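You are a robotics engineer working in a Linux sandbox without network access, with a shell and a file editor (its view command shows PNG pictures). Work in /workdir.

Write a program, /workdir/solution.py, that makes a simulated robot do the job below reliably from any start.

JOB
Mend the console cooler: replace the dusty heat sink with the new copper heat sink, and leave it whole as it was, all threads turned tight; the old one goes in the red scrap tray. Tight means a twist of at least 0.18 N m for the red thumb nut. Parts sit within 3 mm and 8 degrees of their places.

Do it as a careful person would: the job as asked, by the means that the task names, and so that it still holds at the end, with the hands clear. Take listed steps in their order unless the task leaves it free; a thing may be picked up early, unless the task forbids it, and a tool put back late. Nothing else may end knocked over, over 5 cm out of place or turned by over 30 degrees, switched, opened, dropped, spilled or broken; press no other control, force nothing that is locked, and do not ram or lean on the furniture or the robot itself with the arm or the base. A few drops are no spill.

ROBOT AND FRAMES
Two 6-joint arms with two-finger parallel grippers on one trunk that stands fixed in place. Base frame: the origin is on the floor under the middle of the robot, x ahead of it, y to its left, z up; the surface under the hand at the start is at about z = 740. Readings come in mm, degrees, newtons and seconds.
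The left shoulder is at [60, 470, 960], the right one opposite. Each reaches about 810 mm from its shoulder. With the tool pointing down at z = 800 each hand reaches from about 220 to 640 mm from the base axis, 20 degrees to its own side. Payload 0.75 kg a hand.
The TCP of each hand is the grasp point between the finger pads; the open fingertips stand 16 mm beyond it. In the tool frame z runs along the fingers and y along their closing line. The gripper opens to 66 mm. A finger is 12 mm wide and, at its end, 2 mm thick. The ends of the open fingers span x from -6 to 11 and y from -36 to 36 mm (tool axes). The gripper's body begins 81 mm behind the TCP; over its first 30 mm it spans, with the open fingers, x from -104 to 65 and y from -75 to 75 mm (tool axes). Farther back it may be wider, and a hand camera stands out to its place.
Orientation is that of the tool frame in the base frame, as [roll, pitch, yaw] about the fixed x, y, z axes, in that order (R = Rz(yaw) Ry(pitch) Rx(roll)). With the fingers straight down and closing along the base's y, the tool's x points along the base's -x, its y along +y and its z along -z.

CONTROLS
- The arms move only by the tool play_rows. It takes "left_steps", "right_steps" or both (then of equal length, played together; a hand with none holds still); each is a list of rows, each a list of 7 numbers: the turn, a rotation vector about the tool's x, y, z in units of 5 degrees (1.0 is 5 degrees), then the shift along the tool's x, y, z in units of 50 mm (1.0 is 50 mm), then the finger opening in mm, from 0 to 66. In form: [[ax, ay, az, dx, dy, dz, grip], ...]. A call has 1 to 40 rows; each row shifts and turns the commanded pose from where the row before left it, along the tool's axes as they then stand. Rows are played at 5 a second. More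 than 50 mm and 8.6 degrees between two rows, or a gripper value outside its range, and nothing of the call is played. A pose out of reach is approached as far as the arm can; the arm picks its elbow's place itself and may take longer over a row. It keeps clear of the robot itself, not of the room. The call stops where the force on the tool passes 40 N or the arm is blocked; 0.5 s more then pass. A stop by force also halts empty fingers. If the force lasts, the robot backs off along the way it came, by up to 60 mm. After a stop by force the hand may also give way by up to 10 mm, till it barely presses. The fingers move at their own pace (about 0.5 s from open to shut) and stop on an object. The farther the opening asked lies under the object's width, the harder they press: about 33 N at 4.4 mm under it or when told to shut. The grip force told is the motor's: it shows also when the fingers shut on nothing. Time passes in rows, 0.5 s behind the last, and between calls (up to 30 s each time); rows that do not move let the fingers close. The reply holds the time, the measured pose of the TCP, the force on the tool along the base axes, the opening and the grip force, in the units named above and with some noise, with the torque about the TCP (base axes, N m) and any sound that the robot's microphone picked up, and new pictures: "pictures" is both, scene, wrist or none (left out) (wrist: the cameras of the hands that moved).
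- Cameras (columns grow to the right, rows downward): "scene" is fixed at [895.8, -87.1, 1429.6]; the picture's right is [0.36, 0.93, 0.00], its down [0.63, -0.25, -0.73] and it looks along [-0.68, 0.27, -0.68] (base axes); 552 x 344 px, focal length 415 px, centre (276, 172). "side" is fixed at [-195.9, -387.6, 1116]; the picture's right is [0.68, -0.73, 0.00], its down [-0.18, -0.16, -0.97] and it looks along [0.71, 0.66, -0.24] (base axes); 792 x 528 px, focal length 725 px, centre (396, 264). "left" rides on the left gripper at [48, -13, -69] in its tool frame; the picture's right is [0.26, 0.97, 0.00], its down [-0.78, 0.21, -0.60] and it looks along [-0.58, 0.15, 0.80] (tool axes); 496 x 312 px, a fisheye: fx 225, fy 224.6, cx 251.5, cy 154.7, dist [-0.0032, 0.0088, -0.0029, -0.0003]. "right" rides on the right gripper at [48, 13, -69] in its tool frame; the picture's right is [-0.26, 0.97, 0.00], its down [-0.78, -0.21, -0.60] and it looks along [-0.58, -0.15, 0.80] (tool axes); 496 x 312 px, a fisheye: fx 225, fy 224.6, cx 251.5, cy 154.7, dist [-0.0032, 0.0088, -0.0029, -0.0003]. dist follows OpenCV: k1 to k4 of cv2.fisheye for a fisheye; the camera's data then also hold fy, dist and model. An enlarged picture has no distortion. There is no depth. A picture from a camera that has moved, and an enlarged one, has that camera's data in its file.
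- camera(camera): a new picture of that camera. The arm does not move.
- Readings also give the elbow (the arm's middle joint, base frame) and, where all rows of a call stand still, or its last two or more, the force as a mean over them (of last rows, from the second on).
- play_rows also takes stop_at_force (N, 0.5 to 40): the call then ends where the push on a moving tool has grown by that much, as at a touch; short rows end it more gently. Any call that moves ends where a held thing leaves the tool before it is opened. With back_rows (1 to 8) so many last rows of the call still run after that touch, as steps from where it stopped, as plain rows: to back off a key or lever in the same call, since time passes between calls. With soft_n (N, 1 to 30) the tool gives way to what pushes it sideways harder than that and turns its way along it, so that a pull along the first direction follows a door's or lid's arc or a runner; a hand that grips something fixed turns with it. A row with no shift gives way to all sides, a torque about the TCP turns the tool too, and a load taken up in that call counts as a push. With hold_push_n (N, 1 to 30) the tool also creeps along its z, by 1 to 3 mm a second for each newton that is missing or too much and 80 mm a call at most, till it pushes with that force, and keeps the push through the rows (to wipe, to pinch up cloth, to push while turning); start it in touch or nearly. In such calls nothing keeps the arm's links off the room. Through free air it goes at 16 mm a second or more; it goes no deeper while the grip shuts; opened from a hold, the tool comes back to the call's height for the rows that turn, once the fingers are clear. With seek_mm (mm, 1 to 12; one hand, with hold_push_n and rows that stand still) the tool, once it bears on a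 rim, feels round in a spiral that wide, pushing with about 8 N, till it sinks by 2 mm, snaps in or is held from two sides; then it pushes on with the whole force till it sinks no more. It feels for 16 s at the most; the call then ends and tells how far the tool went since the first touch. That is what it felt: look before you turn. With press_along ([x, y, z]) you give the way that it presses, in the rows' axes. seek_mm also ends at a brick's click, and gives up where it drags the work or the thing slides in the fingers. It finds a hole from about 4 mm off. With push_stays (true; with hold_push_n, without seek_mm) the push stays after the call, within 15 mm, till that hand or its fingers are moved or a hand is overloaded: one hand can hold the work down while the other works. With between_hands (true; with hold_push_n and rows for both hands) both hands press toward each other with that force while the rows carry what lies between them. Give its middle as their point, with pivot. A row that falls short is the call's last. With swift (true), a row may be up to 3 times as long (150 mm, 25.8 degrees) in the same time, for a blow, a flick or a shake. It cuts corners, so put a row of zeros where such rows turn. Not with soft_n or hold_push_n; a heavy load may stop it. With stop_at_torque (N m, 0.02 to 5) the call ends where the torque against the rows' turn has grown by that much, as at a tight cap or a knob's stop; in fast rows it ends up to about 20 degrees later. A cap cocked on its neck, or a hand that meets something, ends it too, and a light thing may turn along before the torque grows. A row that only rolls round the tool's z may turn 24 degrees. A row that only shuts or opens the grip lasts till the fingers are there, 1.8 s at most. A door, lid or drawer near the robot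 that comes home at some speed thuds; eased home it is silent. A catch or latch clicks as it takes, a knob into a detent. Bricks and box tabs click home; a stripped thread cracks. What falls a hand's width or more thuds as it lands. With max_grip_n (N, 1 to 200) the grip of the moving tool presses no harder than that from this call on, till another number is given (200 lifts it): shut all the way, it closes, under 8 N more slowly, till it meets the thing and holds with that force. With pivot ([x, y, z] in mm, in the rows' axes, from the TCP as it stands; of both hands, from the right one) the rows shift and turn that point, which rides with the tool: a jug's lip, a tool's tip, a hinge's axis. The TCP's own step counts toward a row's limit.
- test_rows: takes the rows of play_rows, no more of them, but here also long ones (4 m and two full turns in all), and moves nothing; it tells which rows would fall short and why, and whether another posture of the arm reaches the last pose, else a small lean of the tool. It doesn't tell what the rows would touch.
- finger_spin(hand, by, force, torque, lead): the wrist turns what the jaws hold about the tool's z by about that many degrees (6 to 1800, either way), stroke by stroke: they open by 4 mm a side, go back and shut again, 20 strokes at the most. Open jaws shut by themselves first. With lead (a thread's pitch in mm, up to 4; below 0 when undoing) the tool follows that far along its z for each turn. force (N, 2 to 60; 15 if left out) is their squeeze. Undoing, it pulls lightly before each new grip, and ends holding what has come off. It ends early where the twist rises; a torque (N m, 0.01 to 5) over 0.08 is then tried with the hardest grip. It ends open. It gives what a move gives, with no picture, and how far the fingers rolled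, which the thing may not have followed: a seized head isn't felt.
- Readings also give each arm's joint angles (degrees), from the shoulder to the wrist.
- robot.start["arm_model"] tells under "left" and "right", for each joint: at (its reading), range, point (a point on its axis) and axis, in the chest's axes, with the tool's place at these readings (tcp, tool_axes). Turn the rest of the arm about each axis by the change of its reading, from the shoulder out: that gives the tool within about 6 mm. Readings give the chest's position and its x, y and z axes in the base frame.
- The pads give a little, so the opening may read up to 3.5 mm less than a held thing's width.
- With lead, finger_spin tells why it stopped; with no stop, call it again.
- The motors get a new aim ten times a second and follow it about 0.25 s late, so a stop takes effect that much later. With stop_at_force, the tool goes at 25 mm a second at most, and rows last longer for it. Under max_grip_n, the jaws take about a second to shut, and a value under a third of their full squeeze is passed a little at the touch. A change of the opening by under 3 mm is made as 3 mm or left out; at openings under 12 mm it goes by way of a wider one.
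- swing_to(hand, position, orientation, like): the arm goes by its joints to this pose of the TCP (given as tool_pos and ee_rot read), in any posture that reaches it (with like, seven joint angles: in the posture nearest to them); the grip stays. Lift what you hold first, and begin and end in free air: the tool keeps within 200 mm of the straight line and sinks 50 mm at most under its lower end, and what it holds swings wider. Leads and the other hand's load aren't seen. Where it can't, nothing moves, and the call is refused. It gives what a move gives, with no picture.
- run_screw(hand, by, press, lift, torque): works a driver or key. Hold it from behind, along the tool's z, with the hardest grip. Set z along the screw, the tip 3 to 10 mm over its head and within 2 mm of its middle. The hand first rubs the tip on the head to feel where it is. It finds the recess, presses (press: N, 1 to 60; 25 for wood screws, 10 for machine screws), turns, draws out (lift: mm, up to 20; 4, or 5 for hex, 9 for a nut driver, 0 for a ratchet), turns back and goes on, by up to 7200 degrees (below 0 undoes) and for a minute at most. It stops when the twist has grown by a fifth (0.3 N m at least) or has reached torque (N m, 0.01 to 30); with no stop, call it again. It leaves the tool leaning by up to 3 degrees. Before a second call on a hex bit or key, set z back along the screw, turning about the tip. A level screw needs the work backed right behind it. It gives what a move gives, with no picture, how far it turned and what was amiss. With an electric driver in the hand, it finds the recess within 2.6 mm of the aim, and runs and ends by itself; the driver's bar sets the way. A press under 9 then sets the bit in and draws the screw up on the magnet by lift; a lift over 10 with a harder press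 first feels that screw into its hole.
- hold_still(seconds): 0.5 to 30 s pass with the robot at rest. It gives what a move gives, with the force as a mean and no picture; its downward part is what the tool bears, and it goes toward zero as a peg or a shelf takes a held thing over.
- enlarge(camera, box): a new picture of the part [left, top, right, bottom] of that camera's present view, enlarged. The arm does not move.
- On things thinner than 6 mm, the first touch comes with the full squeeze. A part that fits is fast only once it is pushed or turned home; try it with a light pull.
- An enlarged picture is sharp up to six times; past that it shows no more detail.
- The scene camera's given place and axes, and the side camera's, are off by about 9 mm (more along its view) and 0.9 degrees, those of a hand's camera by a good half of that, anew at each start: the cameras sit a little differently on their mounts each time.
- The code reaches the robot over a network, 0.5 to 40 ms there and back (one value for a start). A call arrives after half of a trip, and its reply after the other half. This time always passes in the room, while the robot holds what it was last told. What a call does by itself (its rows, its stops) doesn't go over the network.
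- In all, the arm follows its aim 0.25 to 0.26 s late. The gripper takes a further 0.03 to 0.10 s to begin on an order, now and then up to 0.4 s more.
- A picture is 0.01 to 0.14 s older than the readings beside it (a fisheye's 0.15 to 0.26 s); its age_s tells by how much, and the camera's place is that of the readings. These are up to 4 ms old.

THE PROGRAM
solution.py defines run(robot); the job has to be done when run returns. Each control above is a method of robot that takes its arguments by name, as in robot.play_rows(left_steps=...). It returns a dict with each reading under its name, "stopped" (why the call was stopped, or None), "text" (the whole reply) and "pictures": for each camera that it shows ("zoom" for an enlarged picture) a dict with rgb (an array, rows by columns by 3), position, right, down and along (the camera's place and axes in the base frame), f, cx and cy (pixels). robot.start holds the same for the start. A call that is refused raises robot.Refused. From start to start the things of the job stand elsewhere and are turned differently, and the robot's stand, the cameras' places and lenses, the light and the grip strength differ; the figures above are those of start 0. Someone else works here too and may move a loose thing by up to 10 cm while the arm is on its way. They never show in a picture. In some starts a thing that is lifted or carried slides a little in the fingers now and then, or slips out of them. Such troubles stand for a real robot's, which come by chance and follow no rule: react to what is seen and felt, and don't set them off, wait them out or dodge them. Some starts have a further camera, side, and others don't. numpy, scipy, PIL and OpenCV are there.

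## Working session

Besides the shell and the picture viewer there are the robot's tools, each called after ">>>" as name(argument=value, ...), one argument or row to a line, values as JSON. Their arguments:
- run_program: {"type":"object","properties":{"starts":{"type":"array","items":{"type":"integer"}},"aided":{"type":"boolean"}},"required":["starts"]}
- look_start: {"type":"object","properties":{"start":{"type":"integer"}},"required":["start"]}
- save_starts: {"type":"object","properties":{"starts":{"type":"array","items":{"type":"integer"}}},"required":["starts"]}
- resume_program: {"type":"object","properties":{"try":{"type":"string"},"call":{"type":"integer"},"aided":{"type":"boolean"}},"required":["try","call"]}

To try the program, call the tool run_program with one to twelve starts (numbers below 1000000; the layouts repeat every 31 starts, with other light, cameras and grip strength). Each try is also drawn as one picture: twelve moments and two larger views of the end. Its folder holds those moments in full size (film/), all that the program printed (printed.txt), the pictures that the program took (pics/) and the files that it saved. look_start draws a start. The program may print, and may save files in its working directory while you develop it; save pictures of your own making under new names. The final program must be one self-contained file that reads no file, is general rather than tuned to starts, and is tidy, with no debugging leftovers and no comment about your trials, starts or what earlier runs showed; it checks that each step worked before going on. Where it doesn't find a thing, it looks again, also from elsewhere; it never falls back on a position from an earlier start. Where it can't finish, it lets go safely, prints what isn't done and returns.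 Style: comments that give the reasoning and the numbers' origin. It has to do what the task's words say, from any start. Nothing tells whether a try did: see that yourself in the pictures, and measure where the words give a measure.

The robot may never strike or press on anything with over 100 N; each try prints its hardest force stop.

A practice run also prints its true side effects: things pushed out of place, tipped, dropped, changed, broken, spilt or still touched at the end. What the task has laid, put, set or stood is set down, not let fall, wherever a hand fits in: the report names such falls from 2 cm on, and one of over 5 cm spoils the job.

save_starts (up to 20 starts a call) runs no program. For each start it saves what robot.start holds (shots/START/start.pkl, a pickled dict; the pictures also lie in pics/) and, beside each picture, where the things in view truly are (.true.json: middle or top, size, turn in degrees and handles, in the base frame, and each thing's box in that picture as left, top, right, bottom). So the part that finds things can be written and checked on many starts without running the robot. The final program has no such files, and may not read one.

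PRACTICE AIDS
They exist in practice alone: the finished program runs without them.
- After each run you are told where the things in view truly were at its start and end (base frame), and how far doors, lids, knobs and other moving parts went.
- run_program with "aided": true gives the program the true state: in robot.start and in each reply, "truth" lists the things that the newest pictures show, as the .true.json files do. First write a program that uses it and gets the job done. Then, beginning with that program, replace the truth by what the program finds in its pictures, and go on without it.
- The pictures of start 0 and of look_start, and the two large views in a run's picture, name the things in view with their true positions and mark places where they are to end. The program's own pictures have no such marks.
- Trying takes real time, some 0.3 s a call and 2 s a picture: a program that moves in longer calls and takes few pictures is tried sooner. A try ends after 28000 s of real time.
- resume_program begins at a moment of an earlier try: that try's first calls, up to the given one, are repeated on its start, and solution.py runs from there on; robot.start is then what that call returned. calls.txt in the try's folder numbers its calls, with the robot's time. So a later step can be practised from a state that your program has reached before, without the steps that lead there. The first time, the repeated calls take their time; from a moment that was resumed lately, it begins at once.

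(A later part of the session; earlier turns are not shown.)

```bash
cd /workdir/dev; cat p7_eyes.py
```

```text
# ---------------------------------------------------------------------------
# The workplace: where everything is, and how that is found out
# ---------------------------------------------------------------------------

HIGH = 1040.0               # the TCP's height for looking round: over the leaflet's top
FOUND = 0.5                 # share of a thing's edges that a fit has to find


def upright(point, yaw=0.0):
    """Tool pose with the fingers straight down."""
    return shift(*point) @ rot_z(yaw) @ rot_y(180)


def raised(T, by):
    return shift(z=by) @ T


def leaned(T, point, towards, angle):
    """T turned about the point, so that what is above the point leans towards a place."""
    axis = np.cross((0, 0, 1), np.asarray(towards) - point)
    return shift(*point) @ pose(turn=angle * axis / norm(axis)) @ shift(*-np.asarray(point)) @ T


class Workplace:
    def __init__(self, robot):
        self.robot = robot
        self.arms = [Arm(robot, 'left'), Arm(robot, 'right')]
        self.arm = None         # the one at work; the other waits at its own side
        self.things = make_things()
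        (self.board, self.console, self.tray, self.dusty, self.copper,
         self.collar, self.fan, self.bar, *self.nuts) = self.things
        for part in (self.dusty, self.collar, self.fan, self.bar, *self.nuts):
            part.seated = True
        self.held = None        # the thing in the fingers
        self.in_hand = None     # and its pose in the tool's frame
        self.fixtures = [(stand_shape(), np.eye(4))]
        self.leaflet = None     # its pose
        # Bare ground, in cells of 2 mm in the board's frame: from the board's near edge (the
        # table ends there) to behind the leaflet's foot, and 140 mm beyond either end.
        self.xs, self.ys = np.arange(-450.0, 451, 2), np.arange(-120.0, 341, 2)
        self.bare, self.seen = np.zeros((2, len(self.ys), len(self.xs)), bool)

    # --- getting about ---

    def go(self, *poses, **options):
        """Moves the working arm through free air."""
        if not self.arm.move(*poses, **options):
            raise Trouble(f'the {self.arm.side} arm was stopped: {self.arm.reply["stopped"]}')

    def go_home(self, arm):
        self.arm = arm
        home = upright((300, np.sign(SHOULDER[arm.side][1]) * 380, HIGH))
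        self.travel(arm.rolled(home, 0), HIGH)

    def use(self, arm):
        """Makes this the working arm, and calibrates it as soon as the console is known."""
        if arm is not self.arm:
            self.go_home(self.arm)
            self.arm = arm
        if not arm.calibrated and self.console.T is not None:
            self.calibrate()

    def travel(self, T, level):
        """Up to the level, across, and down to the pose; round the leaflet's corner if need be."""
        way = [raised(end, max(level - end[2, 3], 0)) for end in (self.arm.tool, T)]
        if self.leaflet is not None and level < HIGH - 1:
            behind = [max(apply(inv(self.leaflet), end[:3, 3])[1] + 30, 0) for end in way]
            way[1:1] = [shift(*-depth * self.leaflet[:3, 1]) @ end
                        for depth, end in zip(behind, way) if depth]
        self.go(*way, T)

    def view_pose(self, arm, point, height, yaw=None, roll=0.0, lean=0):
        """A pose, leaning no more than it must, that shows the point clear of the fingers.

        The view is free between the tool's own direction and 29 degrees from it. The point is
        put at 14 degrees; the camera sits 48 mm beside the TCP and 69 mm behind it.
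        """
        for angle in range(lean, 46, 3):
            far = (height - point[2]) / np.cos(np.radians(angle))
            T = leaned(upright(point + (0, 0, far), yaw or 0.0), point, SHOULDER[arm.side], angle)
            for T in [arm.rolled(T, roll)] if yaw is None else [T, T @ rot_z(180)]:
                T = T @ shift(0.25 * (far + 69) - 48)
                if arm.reaches(T, 5):
                    return T
        return None

    # --- seeing things ---

    def place(self, thing, T):
        """Notes a thing's pose. What sits in the console goes with it."""
        if thing is self.console:
            for part in self.things:
                if part.seated:
                    part.T = T @ (part.seat if part.T is None else inv(thing.T) @ part.T)
        thing.T = T

    def in_front(self):
        """The fingers and what they hold, as fit_shape takes what may hide a thing."""
        hand = inv(self.arm.mount)
        return ([(fingers_shape(self.arm.opening), hand, 1.5)]
                + ([(self.held.shape, hand @ self.in_hand, 1.5)] if self.held else []))

    def screens(self, view, thing):
        """All that may hide the thing: hand, stand, and whatever reaches higher than its foot."""
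        foot = -np.inf if thing.T is None else thing.T[2, 3] + 2
        return self.in_front() + [(self.fixtures[0][0], inv(view.pose), 0.0)] + [
            (other.shape, inv(view.pose) @ other.T, 0.0) for other in self.things[1:]
            if other not in (thing, self.held) and other.T is not None
            and other.T[2, 3] + other.size[2] > foot]

    def close_up(self, points, margin):
        """A picture enlarged on the points, with margin mm round them."""
        lens = self.arm.lens
        points = apply(inv(self.arm.camera), points)
        pixels, size = lens.project(points), np.array(lens.rgb.shape[1::-1])
        scale = lens.f / np.linalg.norm(points, axis=1).mean()
        # A field of less than 125 mm would show ridges and bevels that the shapes lack.
        side = min(max(np.ptp(pixels, axis=0).max() + 2 * margin * scale, 125 * scale), size[1])
        corner = np.clip((pixels.min(0) + pixels.max(0) - side) / 2, 0, size - side)
        return self.arm.picture([int(c) for c in (*corner, *(corner + side))])

    def fit(self, view, thing, guesses, sigma):
        """The best fit of the thing from any of the guesses, in the base frame."""
        others = self.screens(view, thing)

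        def attempt(guesses, sigma):
            fit = max((fit_shape(view, thing.shape, T, T @ shift(z=thing.size[2]), sigma, others)
                       for T in inv(view.pose) @ np.array(guesses)), key=lambda fit: fit.share)
            return Fit(view.pose @ fit.T, fit.share, fit.count)

        best = attempt(guesses, sigma)
        for _ in range(3 if max(sigma[:3]) > 4 else 0):     # a wide search is narrowed down
            last, best = best, attempt([best.T @ move for move in (np.eye(4), *thing.alike)],
                                       np.minimum(sigma, 2.5))
            if best.share < last.share + 0.03:
                break
        return best

    def see_console(self, view, spread=3.0):
        """Takes the console's pose from the picture: it is loose, and slides easily."""
        for sigma in (spread, 10.0):
            fit = self.fit(view, self.console, [self.console.T],
                           (sigma, sigma, 1.5, 0.4, 0.4, sigma / 2))
            if fit.share > FOUND:
                return self.place(self.console, fit.T)
        raise Lost(self.console)

    def see(self, thing, spread):
        """Takes a close look at a thing that should lie within spread mm of where it is noted."""
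        view = self.close_up(apply(thing.T, thing.corners()), 2 * spread + 5)
        height, tilt = (spread / 2, spread) if thing.askew else (1, 2)
        fit = self.fit(view, thing, [thing.T], thing.sigma(spread, height, tilt))
        if fit.share < thing.least:
            raise Lost(thing)
        # A fit's tilt is uncertain by a degree or two; so little means that it lies flat.
        flat = shift(*fit.T[:3, 3]) @ rot_z(yaw_of(fit.T))
        top = shift(z=thing.size[2])
        self.place(thing, fit.T if tilt_of(fit.T) > 4 else shift(*(fit.T @ top - flat @ top)[:3, 3]) @ flat)

    def see_held(self, view):
        """Where the thing sits in the fingers. It can slide, and turn about their closing line."""
        thing, hand = self.held, inv(self.arm.mount)
        others = self.in_front()[:1]
        for spread in (2.0, 6.0):
            pitch = spread * (0.3 if thing in self.nuts else 2)     # a nut's tilt hardly shows
            fits = [fit_shape(view, thing.shape, hand @ self.in_hand @ shift(k * FIN_PITCH),
                              hand @ shift(3, 0, 12), (spread, 0.5, spread, 0.5, pitch, 1), others)
                    for k in ((0, -1, 1) if thing in (self.dusty, self.copper) else (0,))]
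            fit = max(fits, key=lambda fit: fit.share)
            if fit.share > thing.least:
                self.in_hand = inv(hand) @ fit.T
                return
        raise Trouble(f'the {thing.name} does not show in the fingers')

    def look_at_console(self):
        view = self.close_up(apply(self.console.T, self.console.corners()), 0)
        self.see_console(view)
        return view

    # --- finding things ---

    def level_at(self, point):
        """The height of the ground there."""
        if self.board.T is None:
            return BOARD
        on_board = np.abs(apply(inv(self.board.T), point)[:2]) < self.board.size[:2] / 2
        return BOARD if on_board.all() else TABLE

    def in_console(self, place):
        return (np.abs(apply(inv(self.console.T), place[:3, 3])[:2]) < (108, 88)).all()

    def candidates(self, view, thing, middle, radius, screens=()):
        """(score, pose) of what looks like the thing, best first. A part that has fallen may also
        lie on the console's circuit board, or on what is built up there."""
        cell = 3.0 if thing.size[0] > 200 else 2.0 if radius > 250 else 1.5
        span = np.arange(-radius, radius, cell)

        def at(level):
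            return TopView(view, shift(*middle[:2], level + thing.size[2]), span, span,
                           screens).matches(thing)

        found = at(TABLE if thing is self.board else BOARD)
        if thing.askew:
            found = [match for match in found if not self.in_console(match[1])]
            for height in {19.0, thing.seat[2, 3]}:
                found += [match for match in at(BOARD + height) if self.in_console(match[1])]
        return sorted(found, key=lambda match: -match[0])[:4]

    def spot(self, view, thing, middle, radius=240, least=0.05):
        """Whether the thing shows in the working hand's wide picture. If so, it is noted."""
        # What looks like the thing, but is known to be another, is blotted out.
        others = [(other.shape, inv(view.pose) @ other.T, 4.0) for other in self.things
                  if other not in (thing, self.held) and other.T is not None
                  and (other.colour == thing.colour or (other.size == thing.size).all())]
        for score, guess in self.candidates(view, thing, middle, radius, self.in_front() + others):
            if score < least:
                break
            if abs(guess[2, 3] - BOARD) < 1:
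                guess[2, 3] = self.level_at(guess[:3, 3])
            close = view if thing is self.board else self.close_up(apply(guess, thing.corners()), 25)
            guesses, sigma = [guess], (6, 6, 3, 1, 1, 4)
            if thing is self.console:       # under glare its outline may match any way round
                guesses = [guess @ rot_z(90 * k) for k in range(4)]
                sigma = (8, 8, 2, 0.5, 0.5, 4) if self.arm.calibrated else (10, 10, 10, 3, 3, 4)
            elif thing in (self.dusty, self.copper):
                guesses, sigma = [guess @ rot_z(30 * k) for k in range(6)], (6, 6, 3, 6, 6, 10)
            elif thing.askew:
                guesses, sigma = [guess, raised(guess, 8)], thing.sigma(6, 5, 8)
            fit = self.fit(close, thing, guesses, sigma)
            # Seen from above, over half of a thing's edges show; a fit that hides them is wrong.
            if fit.share > thing.least and fit.count > 0.35 * len(thing.shape.points):
                if thing.T is not None:     # of its like-looking poses, the one nearest the last
                    turned = yaw_of(inv(fit.T) @ thing.T)
                    fit.T = fit.T @ rot_z(turned - wrap(turned, thing.period))
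                self.place(thing, fit.T)
                return True
        return False

    def places_to_look(self, thing):
        """Where it was, then where the fixed cameras see its like, then all over."""
        if thing.T is not None:
            yield thing.T[:3, 3]
        self.go_home(self.arm)
        for name in ('scene', 'side'):
            if name in self.robot.start['pictures']:
                view = View(self.robot.camera(camera=name)['pictures'][name])
                view.pose = view.told
                yield from (T[:3, 3] for _, T in self.candidates(view, thing, (400, 0), 500)[:2])
        yield from ((x, y, BOARD) for x in (330, 500) for y in (0, -250, 250, -450, 450))

    def look_down_on(self, point, height=HIGH):
        """Brings a hand's camera over the point, and tells whether one could go there."""
        point = np.array((*point[:2], BOARD))
        if not self.held and (not self.arm.calibrated or self.view_pose(self.arm, point, height) is None):
            self.use(min(self.arms, key=lambda arm: norm(SHOULDER[arm.side] - point)))
        T = self.view_pose(self.arm, point, height)
        if T is not None:
            self.travel(T, height)
        return T is not None

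    def find(self, thing):
        for point in self.places_to_look(thing):
            if self.look_down_on(point) and self.spot(self.arm.picture(), thing, point):
                return
        raise Trouble(f'the {thing.name} is nowhere to be seen')

    # --- calibration ---

    def calibrate(self):
        """Finds where the camera sits on the hand, and the errors of the joints' zeros.

        The fingers give the first. The second follows from views of the console from all
        round, for it lies level and still. The second arm is fitted to the first one's console.
        """
        arm, console = self.arm, self.console
        known = any(other.calibrated for other in self.arms)
        start, mount, sights = shift(*console.T[:2, 3], BOARD) @ rot_z(yaw_of(console.T)), None, []

        def misfits(x):
            C, lens = start @ pose(x[12:15], (0, 0, x[15])), mount @ pose(x[6:9], x[9:12])
            # A degree counts as 3 mm, which it is at the distance of the views.
            gaps = [six(inv(forward(arm.side, q + x[:6])) @ C @ inv(lens @ T)) * (1, 1, 1, 3, 3, 3)
                    for q, T in sights]
            trust = (0.7, 0.7, 0.7, 0.5) if known else (50, 50, 0.7, 20)
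            return np.concatenate([*gaps, x / np.r_[[5] * 6, [1] * 3, [0.5] * 3, trust]])

        for x, height, roll, lean in ((0, 230, 0, 0), (-30, 215, 100, 0), (40, 175, -60, 9),
                                      (0, 190, -150, 0), (0, 165, 20, 0)):
            T = self.view_pose(arm, apply(console.T, (x, 0, 30)), BOARD + height, None, roll, lean)
            if T is None:
                continue
            self.travel(T, BOARD + 165)
            if mount is None:
                mount = arm.mount = self.see_fingers()
            view = self.close_up(apply(console.T, console.corners()), 10)
            # Errors of the joints turn the whole view about the hand.
            seen, hand = inv(view.pose) @ console.T, inv(arm.mount)
            for spread in (12 if len(sights) < 2 else 5, 2.5):
                self.place(console, view.pose @ seen)
                fit = fit_shape(view, console.shape, seen, hand, [spread] * 3 + [spread / 4] * 3,
                                self.screens(view, console))
                seen = fit.T
            if fit.share > FOUND:
                sights.append((arm.read_q, seen))
            x = least_squares(misfits, np.zeros(16)).x
            arm.zeros, arm.mount = x[:6], mount @ pose(x[6:9], x[9:12])
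            self.place(console, start @ pose(x[12:15], (0, 0, x[15])))
        if len(sights) < 3 or np.abs(misfits(x)).max() > 4:
            raise Lost(console)
        arm.calibrated = True

    def see_fingers(self):
        """The camera's pose on the hand. Its turn is told well, its place only to some mm."""
        arm = self.arm
        view, T = arm.picture((130, 50, 370, 290)), inv(arm.mount)
        for spread in (7, 2):
            fit = fit_shape(view, fingers_shape(min(arm.opening, OPEN)), T, T @ shift(*arm.mount[:3, 3]),
                            [spread] * 3 + [0.4] * 3)
            T = fit.T
        return inv(T) if fit.share > FOUND else arm.mount

    # --- the first look round ---

    def survey(self):
        for arm in self.arms:
            self.go_home(arm)
        self.find(self.console)
        self.use(self.arm)
        self.travel(self.view_pose(self.arm, self.console.T[:3, 3], HIGH, yaw_of(self.console.T) + 90),
                    HIGH)
        if not self.spot(self.arm.picture(), self.board, self.console.T[:3, 3], 520):
            self.find(self.board)
        if self.board.T[0, 1] < 0:          # its y is to point away from the robot
            self.board.T = self.board.T @ rot_z(180)
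        self.board.T = shift(*self.board.T[:2, 3], TABLE) @ rot_z(yaw_of(self.board.T))
        for x, y in ((-300, -10), (-60, 180), (260, 170), (220, 0)):
            point = apply(self.board.T, (x, y, 12))
            T = self.view_pose(self.arm, point, HIGH, yaw_of(self.board.T) + 90)
            if T is not None:
                self.travel(T, HIGH)
                view = self.arm.picture()
                bare, seen = self.ground_in(view)
                self.bare, self.seen = self.bare | bare, self.seen | seen
                for thing in (self.tray, self.copper):
                    if thing.T is None:
                        self.spot(view, thing, point, least=0.12)
        self.bare = ndimage.binary_closing(np.pad(self.bare, 2, 'edge'))[2:-2, 2:-2]    # grain
        self.find_leaflet()
        for thing in (self.tray, self.copper):
            if thing.T is None:
                self.find(thing)

    def ground_in(self, view):
        """The cells that show bare board or mat (no edges, and their colour), and all that show."""
        top = TopView(view, self.board.T @ shift(z=6), self.xs, self.ys, self.in_front())
        x, y = np.meshgrid(self.xs, self.ys)
        plain = ndimage.binary_erosion(top.seen & (np.abs(top.edges) < 0.35), border_value=1)
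        on_board, bare = (np.abs(x) < 310) & (np.abs(y) < 120), np.zeros_like(plain)
        for zone, colour in ((on_board, self.board.colour), (~on_board, (-0.2, 0.2, 4.5))):
            alike = plain & zone & (top.likeness(colour) > 0.25)
            if alike.any():
                usual = np.median(top.colour[alike], axis=0)
                bare |= plain & zone & (top.likeness(usual, (0.08, 0.08, 0.6)) > 0.25)
        return bare, top.seen

    def strike_off(self, thing, place):
        """Notes that the ground under that pose is not bare after all."""
        x, y = np.meshgrid(self.xs, self.ys)
        cells = apply(inv(place) @ self.board.T, np.stack([x, y, 0 * x], -1))[..., :2]
        self.bare &= (np.abs(cells) > thing.size[:2] / 2 + (10, 20)).any(-1)

    def find_leaflet(self):
        """Its foot is the line behind the board with bare mat before it and none behind it."""
        covered = np.where(self.bare, -1, self.seen * 1) * (self.ys > 130)[:, None]
        across, back = np.mgrid[-200:201:20, -22.5:60:15].reshape(2, -1)
        x, y, yaw = np.mgrid[-200:201:10, 130:300:4, -24:25:2].reshape(3, -1, 1)
        spots = x + 1j * y + (across + 1j * back) * np.exp(1j * np.radians(yaw))
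        cells = [(spots.imag - self.ys[0]) / 2, (spots.real - self.xs[0]) / 2]
        best = (ndimage.map_coordinates(covered, cells, order=0) @ np.sign(back)).argmax()
        self.leaflet = self.board.T @ pose((x[best, 0], y[best, 0], 0), (0, 0, yaw[best, 0]))
        self.fixtures[1:] = [(leaflet_shape(), self.leaflet)]
```

```bash
cd /workdir/dev; cat p9_job.py pz_run.py
```

```text
# ---------------------------------------------------------------------------
# The job
# ---------------------------------------------------------------------------

CARRY = BOARD + 122         # a carried part's foot passes over the nuts on their studs
GRIP = 20                   # N: firm for parts of a few hundred grams, and harmless to the fins
HARDEST = 200               # this limit leaves the grip its full force
END_ROLL = 166              # a stroke on a nut runs from one such roll to the other
PITCH = 1.0                 # of the studs' thread
SHARE = 50                  # degrees for one nut before the other's turn: 0.14 mm of the bar's tilt
TIGHT = 0.28                # N m: 0.18 are asked for, and the wrist's measure is off by up to 0.06


class Job(Planner):

    # --- feeling the way down ---

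    def lower(self, T, heights):
        """Goes down through the heights over the pose. Where it bears, it tells how high it is.

        Each stage starts from the measured pose, which keeps the hand on its line. Bearing on
        something, the hand stays over its aim and the force grows by about 3 N a millimetre.
        """
        arm = self.arm
        for height in heights:
            step = np.clip(norm(raised(T, height)[:3, 3] - arm.tool[:3, 3]) / 2, 1.5, 4)
            done = arm.move(raised(T, height), step=step, free=False)
            self.check_held()
            over = arm.tool[2, 3] - T[2, 3]
            if not done or over - height + (arm.push - 3) / 3 > 4:
                arm.play([arm.slack()])
                return over
        return None

    def centre(self, T, within):
        """Friction leaves a move up to 3 mm off; a few more bring the hand nearer."""
        for _ in range(4):
            off = (inv(T) @ self.arm.tool)[:3, 3]
            if norm(off[:2]) < within and abs(off[2]) < 1.5:
                return
            self.go(T, step=4)

    def check_held(self):
        """Raises Lost if the fingers no longer hold the part."""
        thing = self.held
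        if thing and abs(self.arm.opening + 0.7 - thing.size[1]) > 2.5:
            thing.T, self.held = self.arm.tool @ self.in_hand, None
            raise Lost(thing)

    def go(self, *poses, **options):
        try:
            super().go(*poses, **options)
        finally:
            self.check_held()

    def look_in_hand(self):
        view = self.arm.picture((100, 0, 400, 300))
        self.check_held()
        self.see_held(view)
        return view

    # --- picking up and putting down ---

    def take(self, thing, grasp):
        arm = self.arm
        arm.grip = OPEN
        self.travel(thing.T @ shift(z=50) @ grasp, CARRY + 19)
        for height, spread in ((50, 6.0), (18, 2.0)):
            if height < 50:
                arm.grip = opening_for(thing)
                self.go(thing.T @ shift(z=height) @ grasp, step=10)
            if not thing.seated:
                self.see(thing, spread)
            elif height < 50:
                self.look_at_console()
            if not self.can_hold(arm, thing, thing.T, grasp, -2, 0):
                raise Trouble(f'the {thing.name} cannot be gripped as planned')
        for height in (10, 5):
            self.go(thing.T @ shift(z=height) @ grasp, step=4)
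        if self.lower(thing.T @ grasp, (2, 0)) is not None:
            raise Lost(thing)
        self.centre(thing.T @ grasp, 1.5)
        arm.play([arm.slack(), 0, 0], max_grip_n=GRIP)
        self.held, self.in_hand = thing, inv(grasp)
        self.check_held()
        seated, thing.seated, thing.askew = self.in_console(thing.T), False, False
        start = arm.tool
        for height in (3, 7, 11):
            self.go(raised(start, height), step=2, free=False)
            # Friction alone reads 7 N at most; a console that hangs on a nut, 10 N and more.
            if seated and thing in self.nuts and arm.push < -9 and arm.tool[2, 3] < start[2, 3] + height - 4:
                self.go(start, step=2, free=False)
                self.release()
                thing.seated = True
                raise Trouble(f'the {thing.name} is still on its thread')
        for height in np.arange(22, seated * thing.entry + 30, 15):
            self.go(raised(start, height), step=4, free=False)

    def carry(self, place, height):
        T = raised(place @ inv(self.in_hand), height)
        self.travel(T, CARRY + T[2, 3] - height - place[2, 3])

    def release(self):
        arm, thing = self.arm, self.held
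        thing.T, self.held = arm.tool @ self.in_hand, None
        arm.play([opening_for(thing)])
        self.go(raised(arm.tool, 25), step=6)

    def lay(self, thing, place):
        """Sets the held thing down on the ground or in the tray. The last 45 mm are felt, since
        something as tall as a heat sink may have been put there."""
        in_tray = inv(self.tray.T) @ place
        self.carry(place, 60)
        self.look_in_hand()
        if norm(in_tray[:2, 3]) < 40:
            self.see(self.tray, 6.0)
            place = self.tray.T @ in_tray
        if not self.can_hold(self.arm, thing, place, inv(self.in_hand), -2, 0):
            raise Trouble(f'the {thing.name} cannot be set down as planned')
        T = place @ inv(self.in_hand)
        self.go(raised(T, 45), step=8)
        over = self.lower(T, (*range(37, 4, -8), *range(2, -11, -3)))
        if over is None or over > 6:
            self.strike_off(thing, place)
            raise Trouble(f'the {thing.name} did not land where the ground should be')
        self.release()

    def seat(self, thing, place):
        """Puts the held part into the console, and tells whether it went in.

        Part and console are measured in one picture, so most errors of the hand cancel. Chamfers
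        and pointed pins take up 1.5 mm. If the part still bears on a rim, it is lifted and tried
        again, later a little to each side.
        """
        in_console, rest = inv(self.console.T) @ place, THREAD * (thing in self.nuts)
        self.carry(place, thing.entry + 14)
        for aside in ((0, 0), (0, 0), (1.2, 0), (-1.2, 0), (0, 1.2), (0, -1.2)):
            self.see_console(self.look_in_hand())
            place = self.console.T @ shift(*aside) @ in_console
            T = place @ inv(self.in_hand)
            if not self.can_hold(self.arm, thing, place, inv(self.in_hand), -2, 0):
                break
            for height in (9, 6, 4, 3.5, 3, 3, 3):
                self.go(raised(T, thing.entry + height), step=3)
                miss = apply(self.arm.tool @ self.in_hand, thing.marks) - apply(place, thing.marks)
                if height <= 4 and np.abs(miss[:, :2]).max() < 0.6:
                    break
            entering = thing.entry + np.arange(1, -8, -2)
            over = self.lower(T, [*entering[entering > rest + 4], *np.arange(entering[-1] - 6, rest + 4, -6),
                                  *(rest + np.arange(3, -8, -2))])
            if over is not None and abs(over - rest) < 2.5:
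                self.release()
                return True
            self.go(raised(T, thing.entry + 12), step=4, free=False)
        return False

    def note_seat(self, thing):
        """Notes whether the part, as last seen, is in its seat, which then tells its pose better.

        One that has missed lies higher by its entry, at one of its marks at least. A nut may
        stand anywhere on its thread.
        """
        seat = self.console.T @ thing.seat
        turned = yaw_of(inv(seat) @ thing.T)
        seat = seat @ rot_z(turned - wrap(turned, thing.period))
        if thing in self.nuts:
            seat = raised(seat, np.clip(self.rise_of(thing), 0, THREAD))
        miss = apply(thing.T, thing.marks) - apply(seat, thing.marks)
        thing.seated = (np.linalg.norm(miss[:, :2], axis=1).max() < 3 and miss[:, 2].min() > -5
                        and miss[:, 2].max() < np.clip(thing.entry / 4, 2.2, 5))
        thing.askew = not thing.seated
        if thing.seated:
            thing.T = seat
        return thing.seated

    def shows_in_seat(self, thing, rise=0.0):
        """Looks at the console, and tells whether the part sits in it, about rise over its seat."""
        view = self.look_at_console()
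        seat = raised(self.console.T @ thing.seat, rise)
        turned = yaw_of(inv(seat) @ thing.T)
        fit = self.fit(view, thing, [seat @ rot_z(turned - wrap(turned, thing.period))],
                       thing.sigma(2, 2, 2))
        if fit.share > thing.least:
            thing.T = fit.T
            return self.note_seat(thing)
        return False

    def move_once(self, thing, goals):
        """One pick and place towards one of the poses that goals() lists, or else to a free spot.
        Tells whether the thing has arrived."""
        arm, grasp, place, last = self.plan(thing, goals and goals())
        if arm is not self.arm:
            self.use(arm)       # its calibration shifts what is noted, so the plan is made anew
            return False
        if not self.held:
            self.take(thing, grasp)
        if not self.in_console(place):
            self.lay(thing, place)
            return last and (goals is None or self.check_in_tray(thing))
        place = min(goals(), key=lambda goal: norm(six(inv(place) @ goal)))
        if not self.seat(thing, place):
            self.lay(thing, self.plan(thing, None)[2])      # a new grasp may suit better
        elif not self.shows_in_seat(thing, THREAD * (thing in self.nuts)):
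            raise Lost(thing)
        return thing.seated

    def fit_part(self, part):
        return part.seated or self.move_once(part, lambda: self.seats(part))

    def check_in_tray(self, thing, spread=2.5):
        self.see(self.tray, spread)
        self.see(thing, spread)
        off = (inv(self.tray.T) @ thing.T)[:3, 3]
        return np.abs(off[:2]).max() < 30 and off[2] < 10 and tilt_of(thing.T) < 8

    # --- when something goes wrong ---

    def persist(self, attempt, *details):
        """Repeats the attempt till it tells that it has worked, and recovers from its troubles."""
        trouble = None
        for _ in range(10):
            try:
                if trouble:
                    print('Trying again:', trouble)
                    self.recover(trouble)
                trouble = None
                if attempt(*details):
                    return
            except Trouble as new:
                trouble = new
        raise trouble or Trouble('ten attempts did not do it')

    def back_off(self):
        """Draws the hand up, clear of everything. Fingers that hold no part let go first."""
        arm = self.arm
        if not self.held and arm.grip == 0:
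            arm.play([min(arm.opening + 12, OPEN)])
        if arm.tool[2, 3] < CARRY + 19:
            self.go(raised(arm.tool, 25), step=4, free=False)
            self.go(raised(arm.tool, max(CARRY + 19 - arm.tool[2, 3], 0)), step=10)

    def recover(self, trouble):
        self.back_off()
        if not isinstance(trouble, Lost):
            return
        thing = trouble.thing
        if not self.held:
            self.arm.grip = OPEN
        if thing.seat is None:
            return self.find(thing)
        if self.in_console(thing.T):
            self.look_down_on(self.console.T[:3, 3], BOARD + 190)
            if self.shows_in_seat(thing, np.clip(self.rise_of(thing), 0, THREAD) * (thing in self.nuts)):
                return
        thing.seated, thing.askew = False, True
        self.find(thing)
        self.note_seat(thing)

    def clear_away(self):
        """Sets down what is held, if that can be done, and clears the hands away."""
        for last in (self.back_off, lambda: self.held and self.persist(self.move_once, self.held, None),
                     lambda: self.go_home(self.arm)):
            try:
                last()
            except (Trouble, self.robot.Refused) as trouble:
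                print('While letting go:', trouble)

    # --- the thumb nuts ---

    def spin_pose(self, arm, nut, roll):
        """The grasp for turning a nut. At the end of its reach the hand leans a little; the round
        nut then rolls between the pads as in a universal joint."""
        head = apply(nut.T, (0, 0, 9))
        for lean in range(13):
            T = leaned(nut.T @ grasp_of(nut, 0, 0) @ shift(0.5), head, SHOULDER[arm.side], lean)
            if all(arm.reaches(raised(arm.rolled(T, 0), height), 2) for height in (0, 25)):
                return arm.rolled(T, roll), lean
        return None, np.inf

    def rise_of(self, nut):
        """How far the nut is taken to stand over its seat."""
        return (inv(self.console.T @ nut.seat) @ nut.T)[2, 3]

    def see_nut(self, nut, turned):
        """Notes the nut's rise after a turn. The count of the turns tells it better than a picture,
        which is off by up to 0.9 mm; but the picture shows a nut that has stayed behind."""
        rise = self.rise_of(nut) - turned / 360 * PITCH
        view = self.look_at_console()
        seat = self.console.T @ nut.seat
        fit = self.fit(view, nut, [raised(seat, min(rise, THREAD))], (1, 1, 2, 0.3, 0.3, 1))
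        if fit.share < nut.least:
            raise Lost(nut)
        seen = (inv(seat) @ fit.T)[2, 3] + 0.45     # against the shaded side, it fits that much low
        behind = max(np.sign(turned) * (seen - min(rise, THREAD)) - 0.9, 0)
        nut.T = raised(seat, min(rise + 0.6 * np.sign(turned) * behind, THREAD))
        return seen

    def come_to(self, nut, roll):
        self.use(min(self.arms, key=lambda arm: self.spin_pose(arm, nut, 0)[1]
                     + (0 if arm.calibrated else 4) + 0.5 * (arm is not self.arm)))
        T, _ = self.spin_pose(self.arm, nut, roll)
        if T is None:
            raise Trouble(f'the {nut.name} is out of reach')
        self.arm.grip = opening_for(nut)
        self.travel(raised(T, 25), CARRY + 19)
        self.look_at_console()
        for height in (14, 7, 3):
            self.go(raised(self.spin_pose(self.arm, nut, roll)[0], height), step=4)

    def grip_nut(self, nut, force):
        self.arm.play([self.arm.slack(), 0, 0], max_grip_n=force)
        if abs(self.arm.opening + 0.7 - nut.size[1]) > 2.5:
            raise Trouble(f'the fingers missed the {nut.name}')

    def stroke(self, nut, by, force):
        """One turn of the wrist on the nut; by > 0 does it up. The hand is centred anew each time,
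        since a nut that is held off the axis creeps out of the pads."""
        arm, start = self.arm, -np.sign(by) * END_ROLL
        self.centre(self.spin_pose(arm, nut, start)[0], 0.8)
        self.grip_nut(nut, force)
        if not arm.play(arm.rolls(start, start + by)):
            raise Trouble(f'the fingers slid off the {nut.name}')
        turned = arm.read_q[5] - start
        arm.play([opening_for(nut) - 5, *arm.rolls(arm.read_q[5], start)])
        self.see_nut(nut, turned)

    def undo(self, nut):
        """Turns the nut till it rests on the stud's tip. Only breaking it loose takes force."""
        self.come_to(nut, END_ROLL)
        for _ in range(12):
            rise = self.rise_of(nut)
            self.stroke(nut, -2 * END_ROLL, HARDEST if rise < 0.5 else 12)
            if rise > THREAD - 0.7:         # that stroke ended well past the thread's end
                return self.go(raised(self.arm.tool, 20), step=6)
        raise Trouble(f'the {nut.name} does not come off')

    def remove_nut(self, nut):
        if nut.seated:
            self.undo(nut)
        return self.move_once(nut, None)

    def run_down(self, nut):
        """Turns the nut down till it just clears the bar. The bar rocks on the fan like a see-saw,
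        so neither nut may press on it before the other is there too."""
        self.come_to(nut, -END_ROLL)
        for _ in range(12):
            by = 360 * self.rise_of(nut) / PITCH
            if by < 15:
                self.go(raised(self.arm.tool, 20), step=6)
                return True
            self.stroke(nut, min(by, 2 * END_ROLL), 12)
        nut.seated = False      # it has not caught, so it is lifted and put on anew
        raise Trouble(f'the {nut.name} does not go down its thread')

    def replace_nut(self, nut):
        if not nut.seated:
            if not self.fit_part(nut):
                return False
            nut.T = raised(self.console.T @ nut.seat, THREAD)
        return self.run_down(nut)

    def twist_up(self, nut):
        """Turns the nut by a share of what it lacks, and tells whether it took the twist TIGHT.

        On the nut's corners the pads slip at 0.2 N m; on the next flats they hold 0.4. A hand that
        slips for long rolls off the nut sideways, so it lets go when it has strayed 2.5 mm.
        """
        arm = self.arm
        self.centre(self.spin_pose(arm, nut, -END_ROLL)[0], 0.8)
        friction = 0.0
        for _ in range(3):
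            arm.play([arm.aim @ rot_z(3), arm.grip])
            friction += arm.twist / 3
        self.grip_nut(nut, HARDEST)
        start, roll, twist = arm.tool, arm.read_q[5], 0.0
        while (twist < TIGHT and arm.read_q[5] - roll < SHARE and arm.opening > nut.size[1] - 2.5
               and abs((inv(arm.tool) @ start)[0, 3]) < 2.5):
            # The twist grows by 0.01 N m a degree, on a tight nut by 0.03; it passes TIGHT by little.
            loose = twist < 0.08 and arm.read_q[5] - roll > 3
            if not arm.play([arm.aim @ rot_z(12 if loose else 5), 0, 0]):
                raise Trouble(f'the fingers slid off the {nut.name}')
            twist = arm.twist - friction
        arm.play([opening_for(nut) - 5])
        nut.T = self.console.T @ nut.seat
        if abs(self.see_nut(nut, 0)) > 2:
            raise Trouble(f'the {nut.name} is stuck above the bar')
        self.go(raised(arm.tool, 20), step=6)
        return twist >= TIGHT

    def tighten(self):
        """The nuts in turn, so that the bar stays level, till both have been found tight and the
        first of them again after that."""
        tight = 0
        for nut in 10 * self.nuts[::-1]:
            self.come_to(nut, -END_ROLL)
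            tight = tight + 1 if self.twist_up(nut) else 0
            if tight == 3:
                return True
        raise Trouble('the thumb nuts do not get tight')

    # --- the whole job ---

    def keep_spots(self):
        """The largest parts choose first, lest the small ones break up the room."""
        for part in (self.collar, self.dusty, self.bar, self.fan, *self.nuts):
            spots = self.free_spots(part)
            part.spot = next(self.parking(self.arm, part, grasp_of(part, 0, 0), spots), None)

    def look_round(self):
        self.survey()
        self.keep_spots()
        return True

    def scrap(self):
        return self.move_once(self.dusty, self.tray_places)

    def check_scrap(self):
        """Someone may have moved the tray or the old sink meanwhile."""
        if not self.held:
            self.look_down_on(self.tray.T[:3, 3])
            if self.check_in_tray(self.dusty, 6.0):
                return True
        return self.scrap()

    def steps(self):
        """(words, method, its arguments) of each step. The leaflet gives the order of the parts."""
        covers = (self.bar, self.fan, self.collar)
        return [('look the workplace over', self.look_round),
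                *((f'take off the {nut.name}', self.remove_nut, nut) for nut in self.nuts),
                *((f'take off the {part.name}', self.move_once, part, None) for part in covers),
                ('put the dusty heat sink in the tray', self.scrap),
                *((f'fit the {part.name}', self.fit_part, part) for part in (self.copper, *covers[::-1])),
                *((f'screw on the {nut.name}', self.replace_nut, nut) for nut in self.nuts),
                ('tighten the thumb nuts', self.tighten),
                ('check the scrap tray', self.check_scrap)]


def run(robot):
    job = Job(robot)
    steps = job.steps()
    for k, (_, *step) in enumerate(steps):
        try:
            job.persist(*step)
        except (Trouble, robot.Refused) as trouble:
            print(f'Stopped, for {trouble}. Not done:', '; '.join(words for words, *_ in steps[k:]))
            return job.clear_away()
    job.clear_away()
    print('The cooler is mended.')
```

```bash
cd /workdir/dev; cat x_dbg.py e9.py; cat res.py cons.py off.py sv.py bm.py
```

```text
# ---- development only: logging round the real classes ----
import pickle, time, traceback
np.set_printoptions(precision=2, suppress=True, linewidth=170)
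LOG=[]; TRUTH={}; PICS=[]; FITS=[]; NOW=[0]
class Spy:
    def __init__(s,robot): s.r=robot; s.start=robot.start; s.Refused=robot.Refused; s.n=0; s.keep(robot.start)
    def keep(s,out):
        NOW[0]=out.get('time',NOW[0])
        if out.get('truth'): TRUTH['now']=out['truth']
    def __getattr__(s,n):
        f=getattr(s.r,n)
        def g(**k):
            w0=time.time(); out=f(**k); s.keep(out); s.n+=1
            LOG.append(dict(wall=time.time()-w0,call=n,args=k,out={a:b for a,b in out.items() if a!='pictures'}))
            if out.get('pictures'): PICS.append((len(LOG),list(out['pictures'].values())[0]))
            extra=[l for l in out.get('text','').split('\n') if l and not l.startswith(('left_','right_','chest','time','left joints allow','right joints allow')) and n not in('enlarge','camera')]
            extra=[e for e in extra if 'joints allow' not in e]
            if extra or out.get('stopped'): say('   TEXT',out.get('stopped'),extra)
            return out
        return g
TXT=[]
def say(*a): TXT.append(' '.join(map(str,('%4d %5.0f'%(len(LOG),NOW[0]),)+a)))
_fs=fit_shape
def fit_shape(view,shape,guess,frame,sigma,others=()):
    f=_fs(view,shape,guess,frame,sigma,others); f.dbg=(view,shape,f.T.copy(),others); RECENT.append(f); del RECENT[:-30]; return f
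RECENT=[]
def note_fit(name,f,W):
    view,shape,T,others=f.dbg
    px=view.project(seen_edges(view,shape,T,others)[0]) if f.count else np.zeros((0,2))
    k=[i for i,(n,p) in enumerate(PICS) if p['rgb'] is view.raw][-1]
    FITS.append(dict(pic=k,name=name,share=f.share,px=px.astype(np.float32),T=T,pose=getattr(view,'pose',None),mount=W.arm.mount,opening=W.arm.opening)); return k
_vi=View.__init__
def _init(s,p): _vi(s,p); s.raw=p['rgb']
View.__init__=_init
_fit=Workplace.fit
def fit_(W,view,thing,guesses,sigma):
    f=_fit(W,view,thing,guesses,sigma); f.dbg=(view,thing.shape,inv(view.pose)@f.T,RECENT[-1].dbg[3]); k=note_fit(thing.name,f,W)
    say('  fit p%d'%k,thing.name,'%.2f'%f.share,f.count,'moved',six(inv(guesses[0])@f.T).round(1)); return f
Workplace.fit=fit_
_cand=Workplace.candidates
def cand_(W,view,thing,*a):
    c=_cand(W,view,thing,*a); say('  cand p%d'%(len(PICS)-1),thing.name,[('%.2f'%s,int(T[0,3]),int(T[1,3])) for s,T in c]); return c
Workplace.candidates=cand_
_cal=Workplace.calibrate
def cal_(W):
    try: _cal(W)
    finally: say('calibrated',W.arm.side,W.arm.zeros,W.arm.mount[:3,3],'console',W.console.T[:3,3],'%.1f'%yaw_of(W.console.T))
Workplace.calibrate=cal_
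_sh=Workplace.see_held
def sh_(W,view):
    before=W.in_hand
    try: _sh(W,view)
    finally:
        f=max(RECENT[-3:] if W.held in (W.dusty,W.copper) else RECENT[-1:],key=lambda f:f.share); k=note_fit('held',f,W)
        say('  held p%d'%k,W.held.name,'%.2f'%f.share,f.count,'moved',six(inv(before)@W.in_hand).round(1))
Workplace.see_held=sh_
_low=Job.lower
def low_(W,T,hs):
    n=len(LOG); o=_low(W,T,hs); a=W.arm; rows=[]
    for l,h in zip(LOG[n:],hs):
        r=l['out']; R=shift(*r[a.side+'_tool_pos']); R[:3,:3]=Rotation.from_euler('xyz',r[a.side+'_ee_rot'],degrees=True).as_matrix()
        d=forward(a.side,joints(a.side,R)+a.zeros)[:3,3]-T[:3,3]; rows.append('%g:%.1f(%.1f,%.1f)%.0f'%(h,d[2],d[0],d[1],r[a.side+'_force'][2]))
    say('  lower',None if o is None else '%.1f'%o,' '.join(rows)); return o
Job.lower=low_
_plan=Planner.plan
def plan_(W,t,g):
    o=_plan(W,t,g); say('  plan',t.name,o[0].side,'lean %.0f'%(180-tilt_of(o[1])),o[2][:3,3].round(),'%.0f'%yaw_of(o[2]),o[3]); return o
Planner.plan=plan_
_sn=Job.see_nut
def sn_(W,n,*a):
    r=_sn(W,n,*a); say('  rise %.1f -> %.1f'%(r,W.rise_of(n))); return r
Job.see_nut=sn_
def dump(W):
    open('log.txt','w').write('\n'.join(TXT)+'\n')
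    for n,p in PICS: p['rgb']=cv2.imencode('.jpg',np.asarray(p['rgb']),[1,97,cv2.IMWRITE_JPEG_SAMPLING_FACTOR,cv2.IMWRITE_JPEG_SAMPLING_FACTOR_444])[1]
    pickle.dump(dict(log=LOG,pics=PICS,fits=FITS,bare=W.bare,things={t.name:t.T for t in W.things}),open('log.pkl','wb'))
_pl=Arm.play
def pl_(a,aims,**k):
    r=_pl(a,aims,**k)
    if 'max_grip_n' in k: say('  grip %.1f'%a.opening,a.reply[a.side+'_gripper_force'],a.reply[a.side+'_force'],a.tool[:3,3].round(1))
    elif a.grip==0 and len(aims)>8 and abs(a.read_q[5])>160 or 'stop_at_torque' in k: say('  rolled to %.0f'%a.read_q[5],a.opening,a.reply[a.side+'_wrist_torque'],a.reply[a.side+'_force'],a.tool[:3,3].round(1))
    return r
Arm.play=pl_
_go=Job.go
def go_(W,*p,**k):
    try: _go(W,*p,**k)
    finally:
        if k.get('free') is False: say('  lift miss',(W.arm.tool-p[-1])[:3,3].round(1),W.arm.reply[W.arm.side+'_force'],W.arm.opening)
Job.go=go_

_rec=Job.recover
def rec_(W,t):
    say('RECOVER',t,'|',truth_line()); return _rec(W,t)
Job.recover=rec_
def truth_line():
    t=TRUTH.get('now') or []; t=t['things'] if isinstance(t,dict) else t
    return '; '.join('%s %d %d %d y%d t%d'%(x['name'].split()[-1] if 'sink' not in x['name'] else x['name'][:6],*x['centre'],x['yaw'],x['tilt']) for x in t if 'centre' in x and 'leaflet' not in x['name'] and 'board' not in x['name'])
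TW=[]
_tw=Arm.twist.fget
def tw_(a):
    r=_tw(a); TW.append('%.0f:%.2f'%(a.read_q[5],r)); return r
Arm.twist=property(tw_)
_tu=Job.twist_up
def tu_(W,n):
    try: return _tu(W,n)
    finally: say('  twist',n.name,*TW); TW.clear()
Job.twist_up=tu_
RESUME=None
#RESUME#
def state(W): return dict(things=[(t.T,t.seated,t.spot) for t in W.things],arms=[(a.zeros,a.mount,a.lag,a.aim,a.grip,a.calibrated) for a in W.arms],arm=W.arms.index(W.arm),bare=W.bare,leaflet=W.leaflet)
def restore(W,s):
    for t,v in zip(W.things,s['things']): t.T,t.seated,t.spot=v
    for a,v in zip(W.arms,s['arms']): a.zeros,a.mount,a.lag,a.aim,a.grip,a.calibrated=v
    W.arm=W.arms[s['arm']]; W.bare=s['bare']; W.leaflet=s['leaflet']; W.fixtures.append((leaflet_shape(),W.leaflet))
def run(robot):
    import zlib,base64
    robot=Spy(robot); t0=time.process_time(); first=None; n0=0
    if RESUME:
        first,n0,s,pics=pickle.loads(zlib.decompress(base64.b64decode(RESUME)))
        robot.start=dict(robot.start,pictures={k:dict(p,rgb=np.zeros(p['rgb'],np.uint8)) for k,p in pics.items()})
    S={'pics':{k:dict(p,rgb=np.asarray(p['rgb']).shape) for k,p in robot.start['pictures'].items()}}
    W=Job(robot)
    if RESUME: restore(W,s)
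    try:
        for name,*step in W.steps():
            if first and name!=first: continue
            first=None
            if W.arm: S[name]=(n0+len(LOG),pickle.loads(pickle.dumps(state(W))))
            say('STEP',name); W.persist(*step)
        W.clear_away(); print('done')
    except Exception: print(name); print(traceback.format_exc()[-300:]); say(traceback.format_exc())
    finally: dump(W); pickle.dump(S,open('states.pkl','wb')); print('cpu',time.process_time()-t0)
"res.py run stepword : builds solution.py for resume_program"
import sys,pickle,glob,zlib,base64,os
d=sorted(glob.glob('/workdir/runs/'+sys.argv[1]+'*'))[0]; S=pickle.load(open(d+'/states.pkl','rb'))
name=[k for k in S if sys.argv[2] in k][0]; n,s=S[name]
b=base64.b64encode(zlib.compress(pickle.dumps((name,n,s,S['pics'])))).decode()
open('/tmp/e9r.py','w').write(open(sys.argv[3] if len(sys.argv)>3 else 'e9.py').read().replace('#RESUME#','RESUME=%r'%b))
os.system('./mk.sh x_dbg.py /tmp/e9r.py'); print(os.path.basename(d),name,'call',n)
"cons.py run: when the console truly moved"
import sys,pickle,glob,numpy as np
for run in sys.argv[1:]:
    d=sorted(glob.glob('/workdir/runs/'+run+'*'))[0]; L=pickle.load(open(d+'/log.pkl','rb'))['log']
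    steps=[(int(l.split()[0]),l.split('STEP')[1].strip()) for l in open(d+'/log.txt') if 'STEP' in l]
    last={}; print(run)
    for i,l in enumerate(L):
        t=l['out'].get('truth')
        if not t: continue
        t=t['things'] if isinstance(t,dict) else t
        for x in t:
            if any(w in x['name'] for w in('console','tray','board')) and 'centre' in x:
                v=np.array([*x['centre'],x['yaw']]); o=last.setdefault(x['name'],v)
                if np.abs(v-o).max()>3: print('  ',i+1,[s for n,s in steps if n<=i][-1],x['name'],(v-o).round(1)); last[x['name']]=v
"offline replay of logged pictures"
from sv import *
for f in ('p6_arm.py','p7_eyes.py','p8_plan.py','p9_job.py'): exec(compile(open(f).read(),f,'exec'))
class R: pass
_c={}
def replay(run,k):
    if run not in _c:
        _c.clear(); dd=sorted(glob.glob('/workdir/runs/'+run+'*'))[0]; _c[run]=(load(run),pickle.load(open(dd+'/states.pkl','rb')))
    d,S=_c[run]; r=R(); r.start=pickle.load(open('/workdir/shots/0/start.pkl','rb')); W=Job(r)
    call=d['pics'][k][0]; st=[v for n,v in S.items() if n!='pics' and v[0]<=call]
    if st:
        s=st[-1][1]
        for t,v in zip(W.things,s['things']): t.T,t.seated,t.spot=v
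    f=[f for f in d['fits'] if f['pic']==k]; W.arm=W.arms[1]
    view=View(pic(d,k))
    if f:
        W.arm.mount,W.arm.opening,view.pose=f[0]['mount'],f[0]['opening'],f[0]['pose']; W.arm.calibrated=bool(st)
        for x in f:
            if x['name']=='console' and st: W.place(W.console,view.pose@x['T'])
    return W,view,f
def truth_at(run,k):
    d=_c[run][0]; L=d['log']; n=d['pics'][k][0]
    for l in L[:n][::-1]:
        t=l['out'].get('truth')
        if t: return t['things'] if isinstance(t,dict) else t
"sv.py run cols size pics... : the logged pictures with their fits"
from v import *
def load(run):
    d=pickle.load(open(sorted(glob.glob('/workdir/runs/'+run+'*'))[0]+'/log.pkl','rb'))
    return d
def pic(d,k):
    p=dict(d['pics'][k][1]); p['rgb']=cv2.imdecode(p['rgb'],1); return p
def render(d,k,size,fits=True):
    p=pic(d,k); im=np.clip((p['rgb'][...,::-1]/245.)**.7*255,0,255).astype(np.uint8); sc=size/im.shape[1]
    im=cv2.resize(im,None,fx=sc,fy=sc,interpolation=cv2.INTER_AREA if sc<1 else cv2.INTER_CUBIC); txt='p%d c%d'%(k,d['pics'][k][0])
    for f,col in zip([f for f in d['fits'] if f['pic']==k and fits],[(0,255,0),(255,0,255),(0,255,255),(255,255,0)]*3):
        for u in f['px'][::2]: cv2.circle(im,tuple(np.rint(((u+.5)*sc-.5)*16).astype(int)),11,col,-1,cv2.LINE_AA,4)
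        txt+=' %s %.2f'%(f['name'].split()[0][:4]+f['name'].split()[-1][:3],f['share'])
    cv2.putText(im,txt,(4,14),0,.45,(0,255,255),1,cv2.LINE_AA); return im
if __name__=='__main__':
    d=load(sys.argv[1])
    grid([render(d,int(k.rstrip('n')),int(sys.argv[3]),k[-1]!='n') for k in sys.argv[4:]],int(sys.argv[2]))
"bm.py runs: bare maps with the leaflet as noted (green) and true (red), spots (blue)"
from off import *
ims=[]
for run in sys.argv[1:]:
    dd=sorted(glob.glob('/workdir/runs/'+run+'*'))[0]; S=pickle.load(open(dd+'/states.pkl','rb')); s=S['take off the first thumb nut'][1]
    im=cv2.cvtColor((s['bare']*200).astype(np.uint8),cv2.COLOR_GRAY2BGR); B=inv(s['things'][0][0])
    def poly(T,pts,col):
        p=apply(B@T,pts)[:,:2]; cv2.polylines(im,[np.int32((p-(-450,-120))/2)],True,col,1)
    poly(s['leaflet'],[(-215,0,0),(215,0,0),(215,195,0),(-215,195,0)],(0,255,0))
    L=pickle.load(open(dd+'/log.pkl','rb'))['log']
    for l in L[:60]:
        t=l['out'].get('truth') or []; t=t['things'] if isinstance(t,dict) else t
        x=[x for x in t if 'leaflet' in x['name']]
        if x: poly(pose(x[0]['centre'],(0,0,x[0]['yaw']))@shift(0,-96),[(-215,0,0),(215,0,0),(215,195,0),(-215,195,0)],(0,0,255)); break
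    for t,v in zip(make_things(),s['things']):
        c=[(*c,0) for c in rect(0,0,*t.size[:2])]
        if v[2] is not None: poly(v[2],c,(255,100,0))
        if not v[1]: poly(v[0],c,(0,200,255))
    im=im[::-1].copy(); cv2.putText(im,run,(4,14),0,.45,(0,255,255),1,cv2.LINE_AA); ims.append(im)
grid(ims,3)
```

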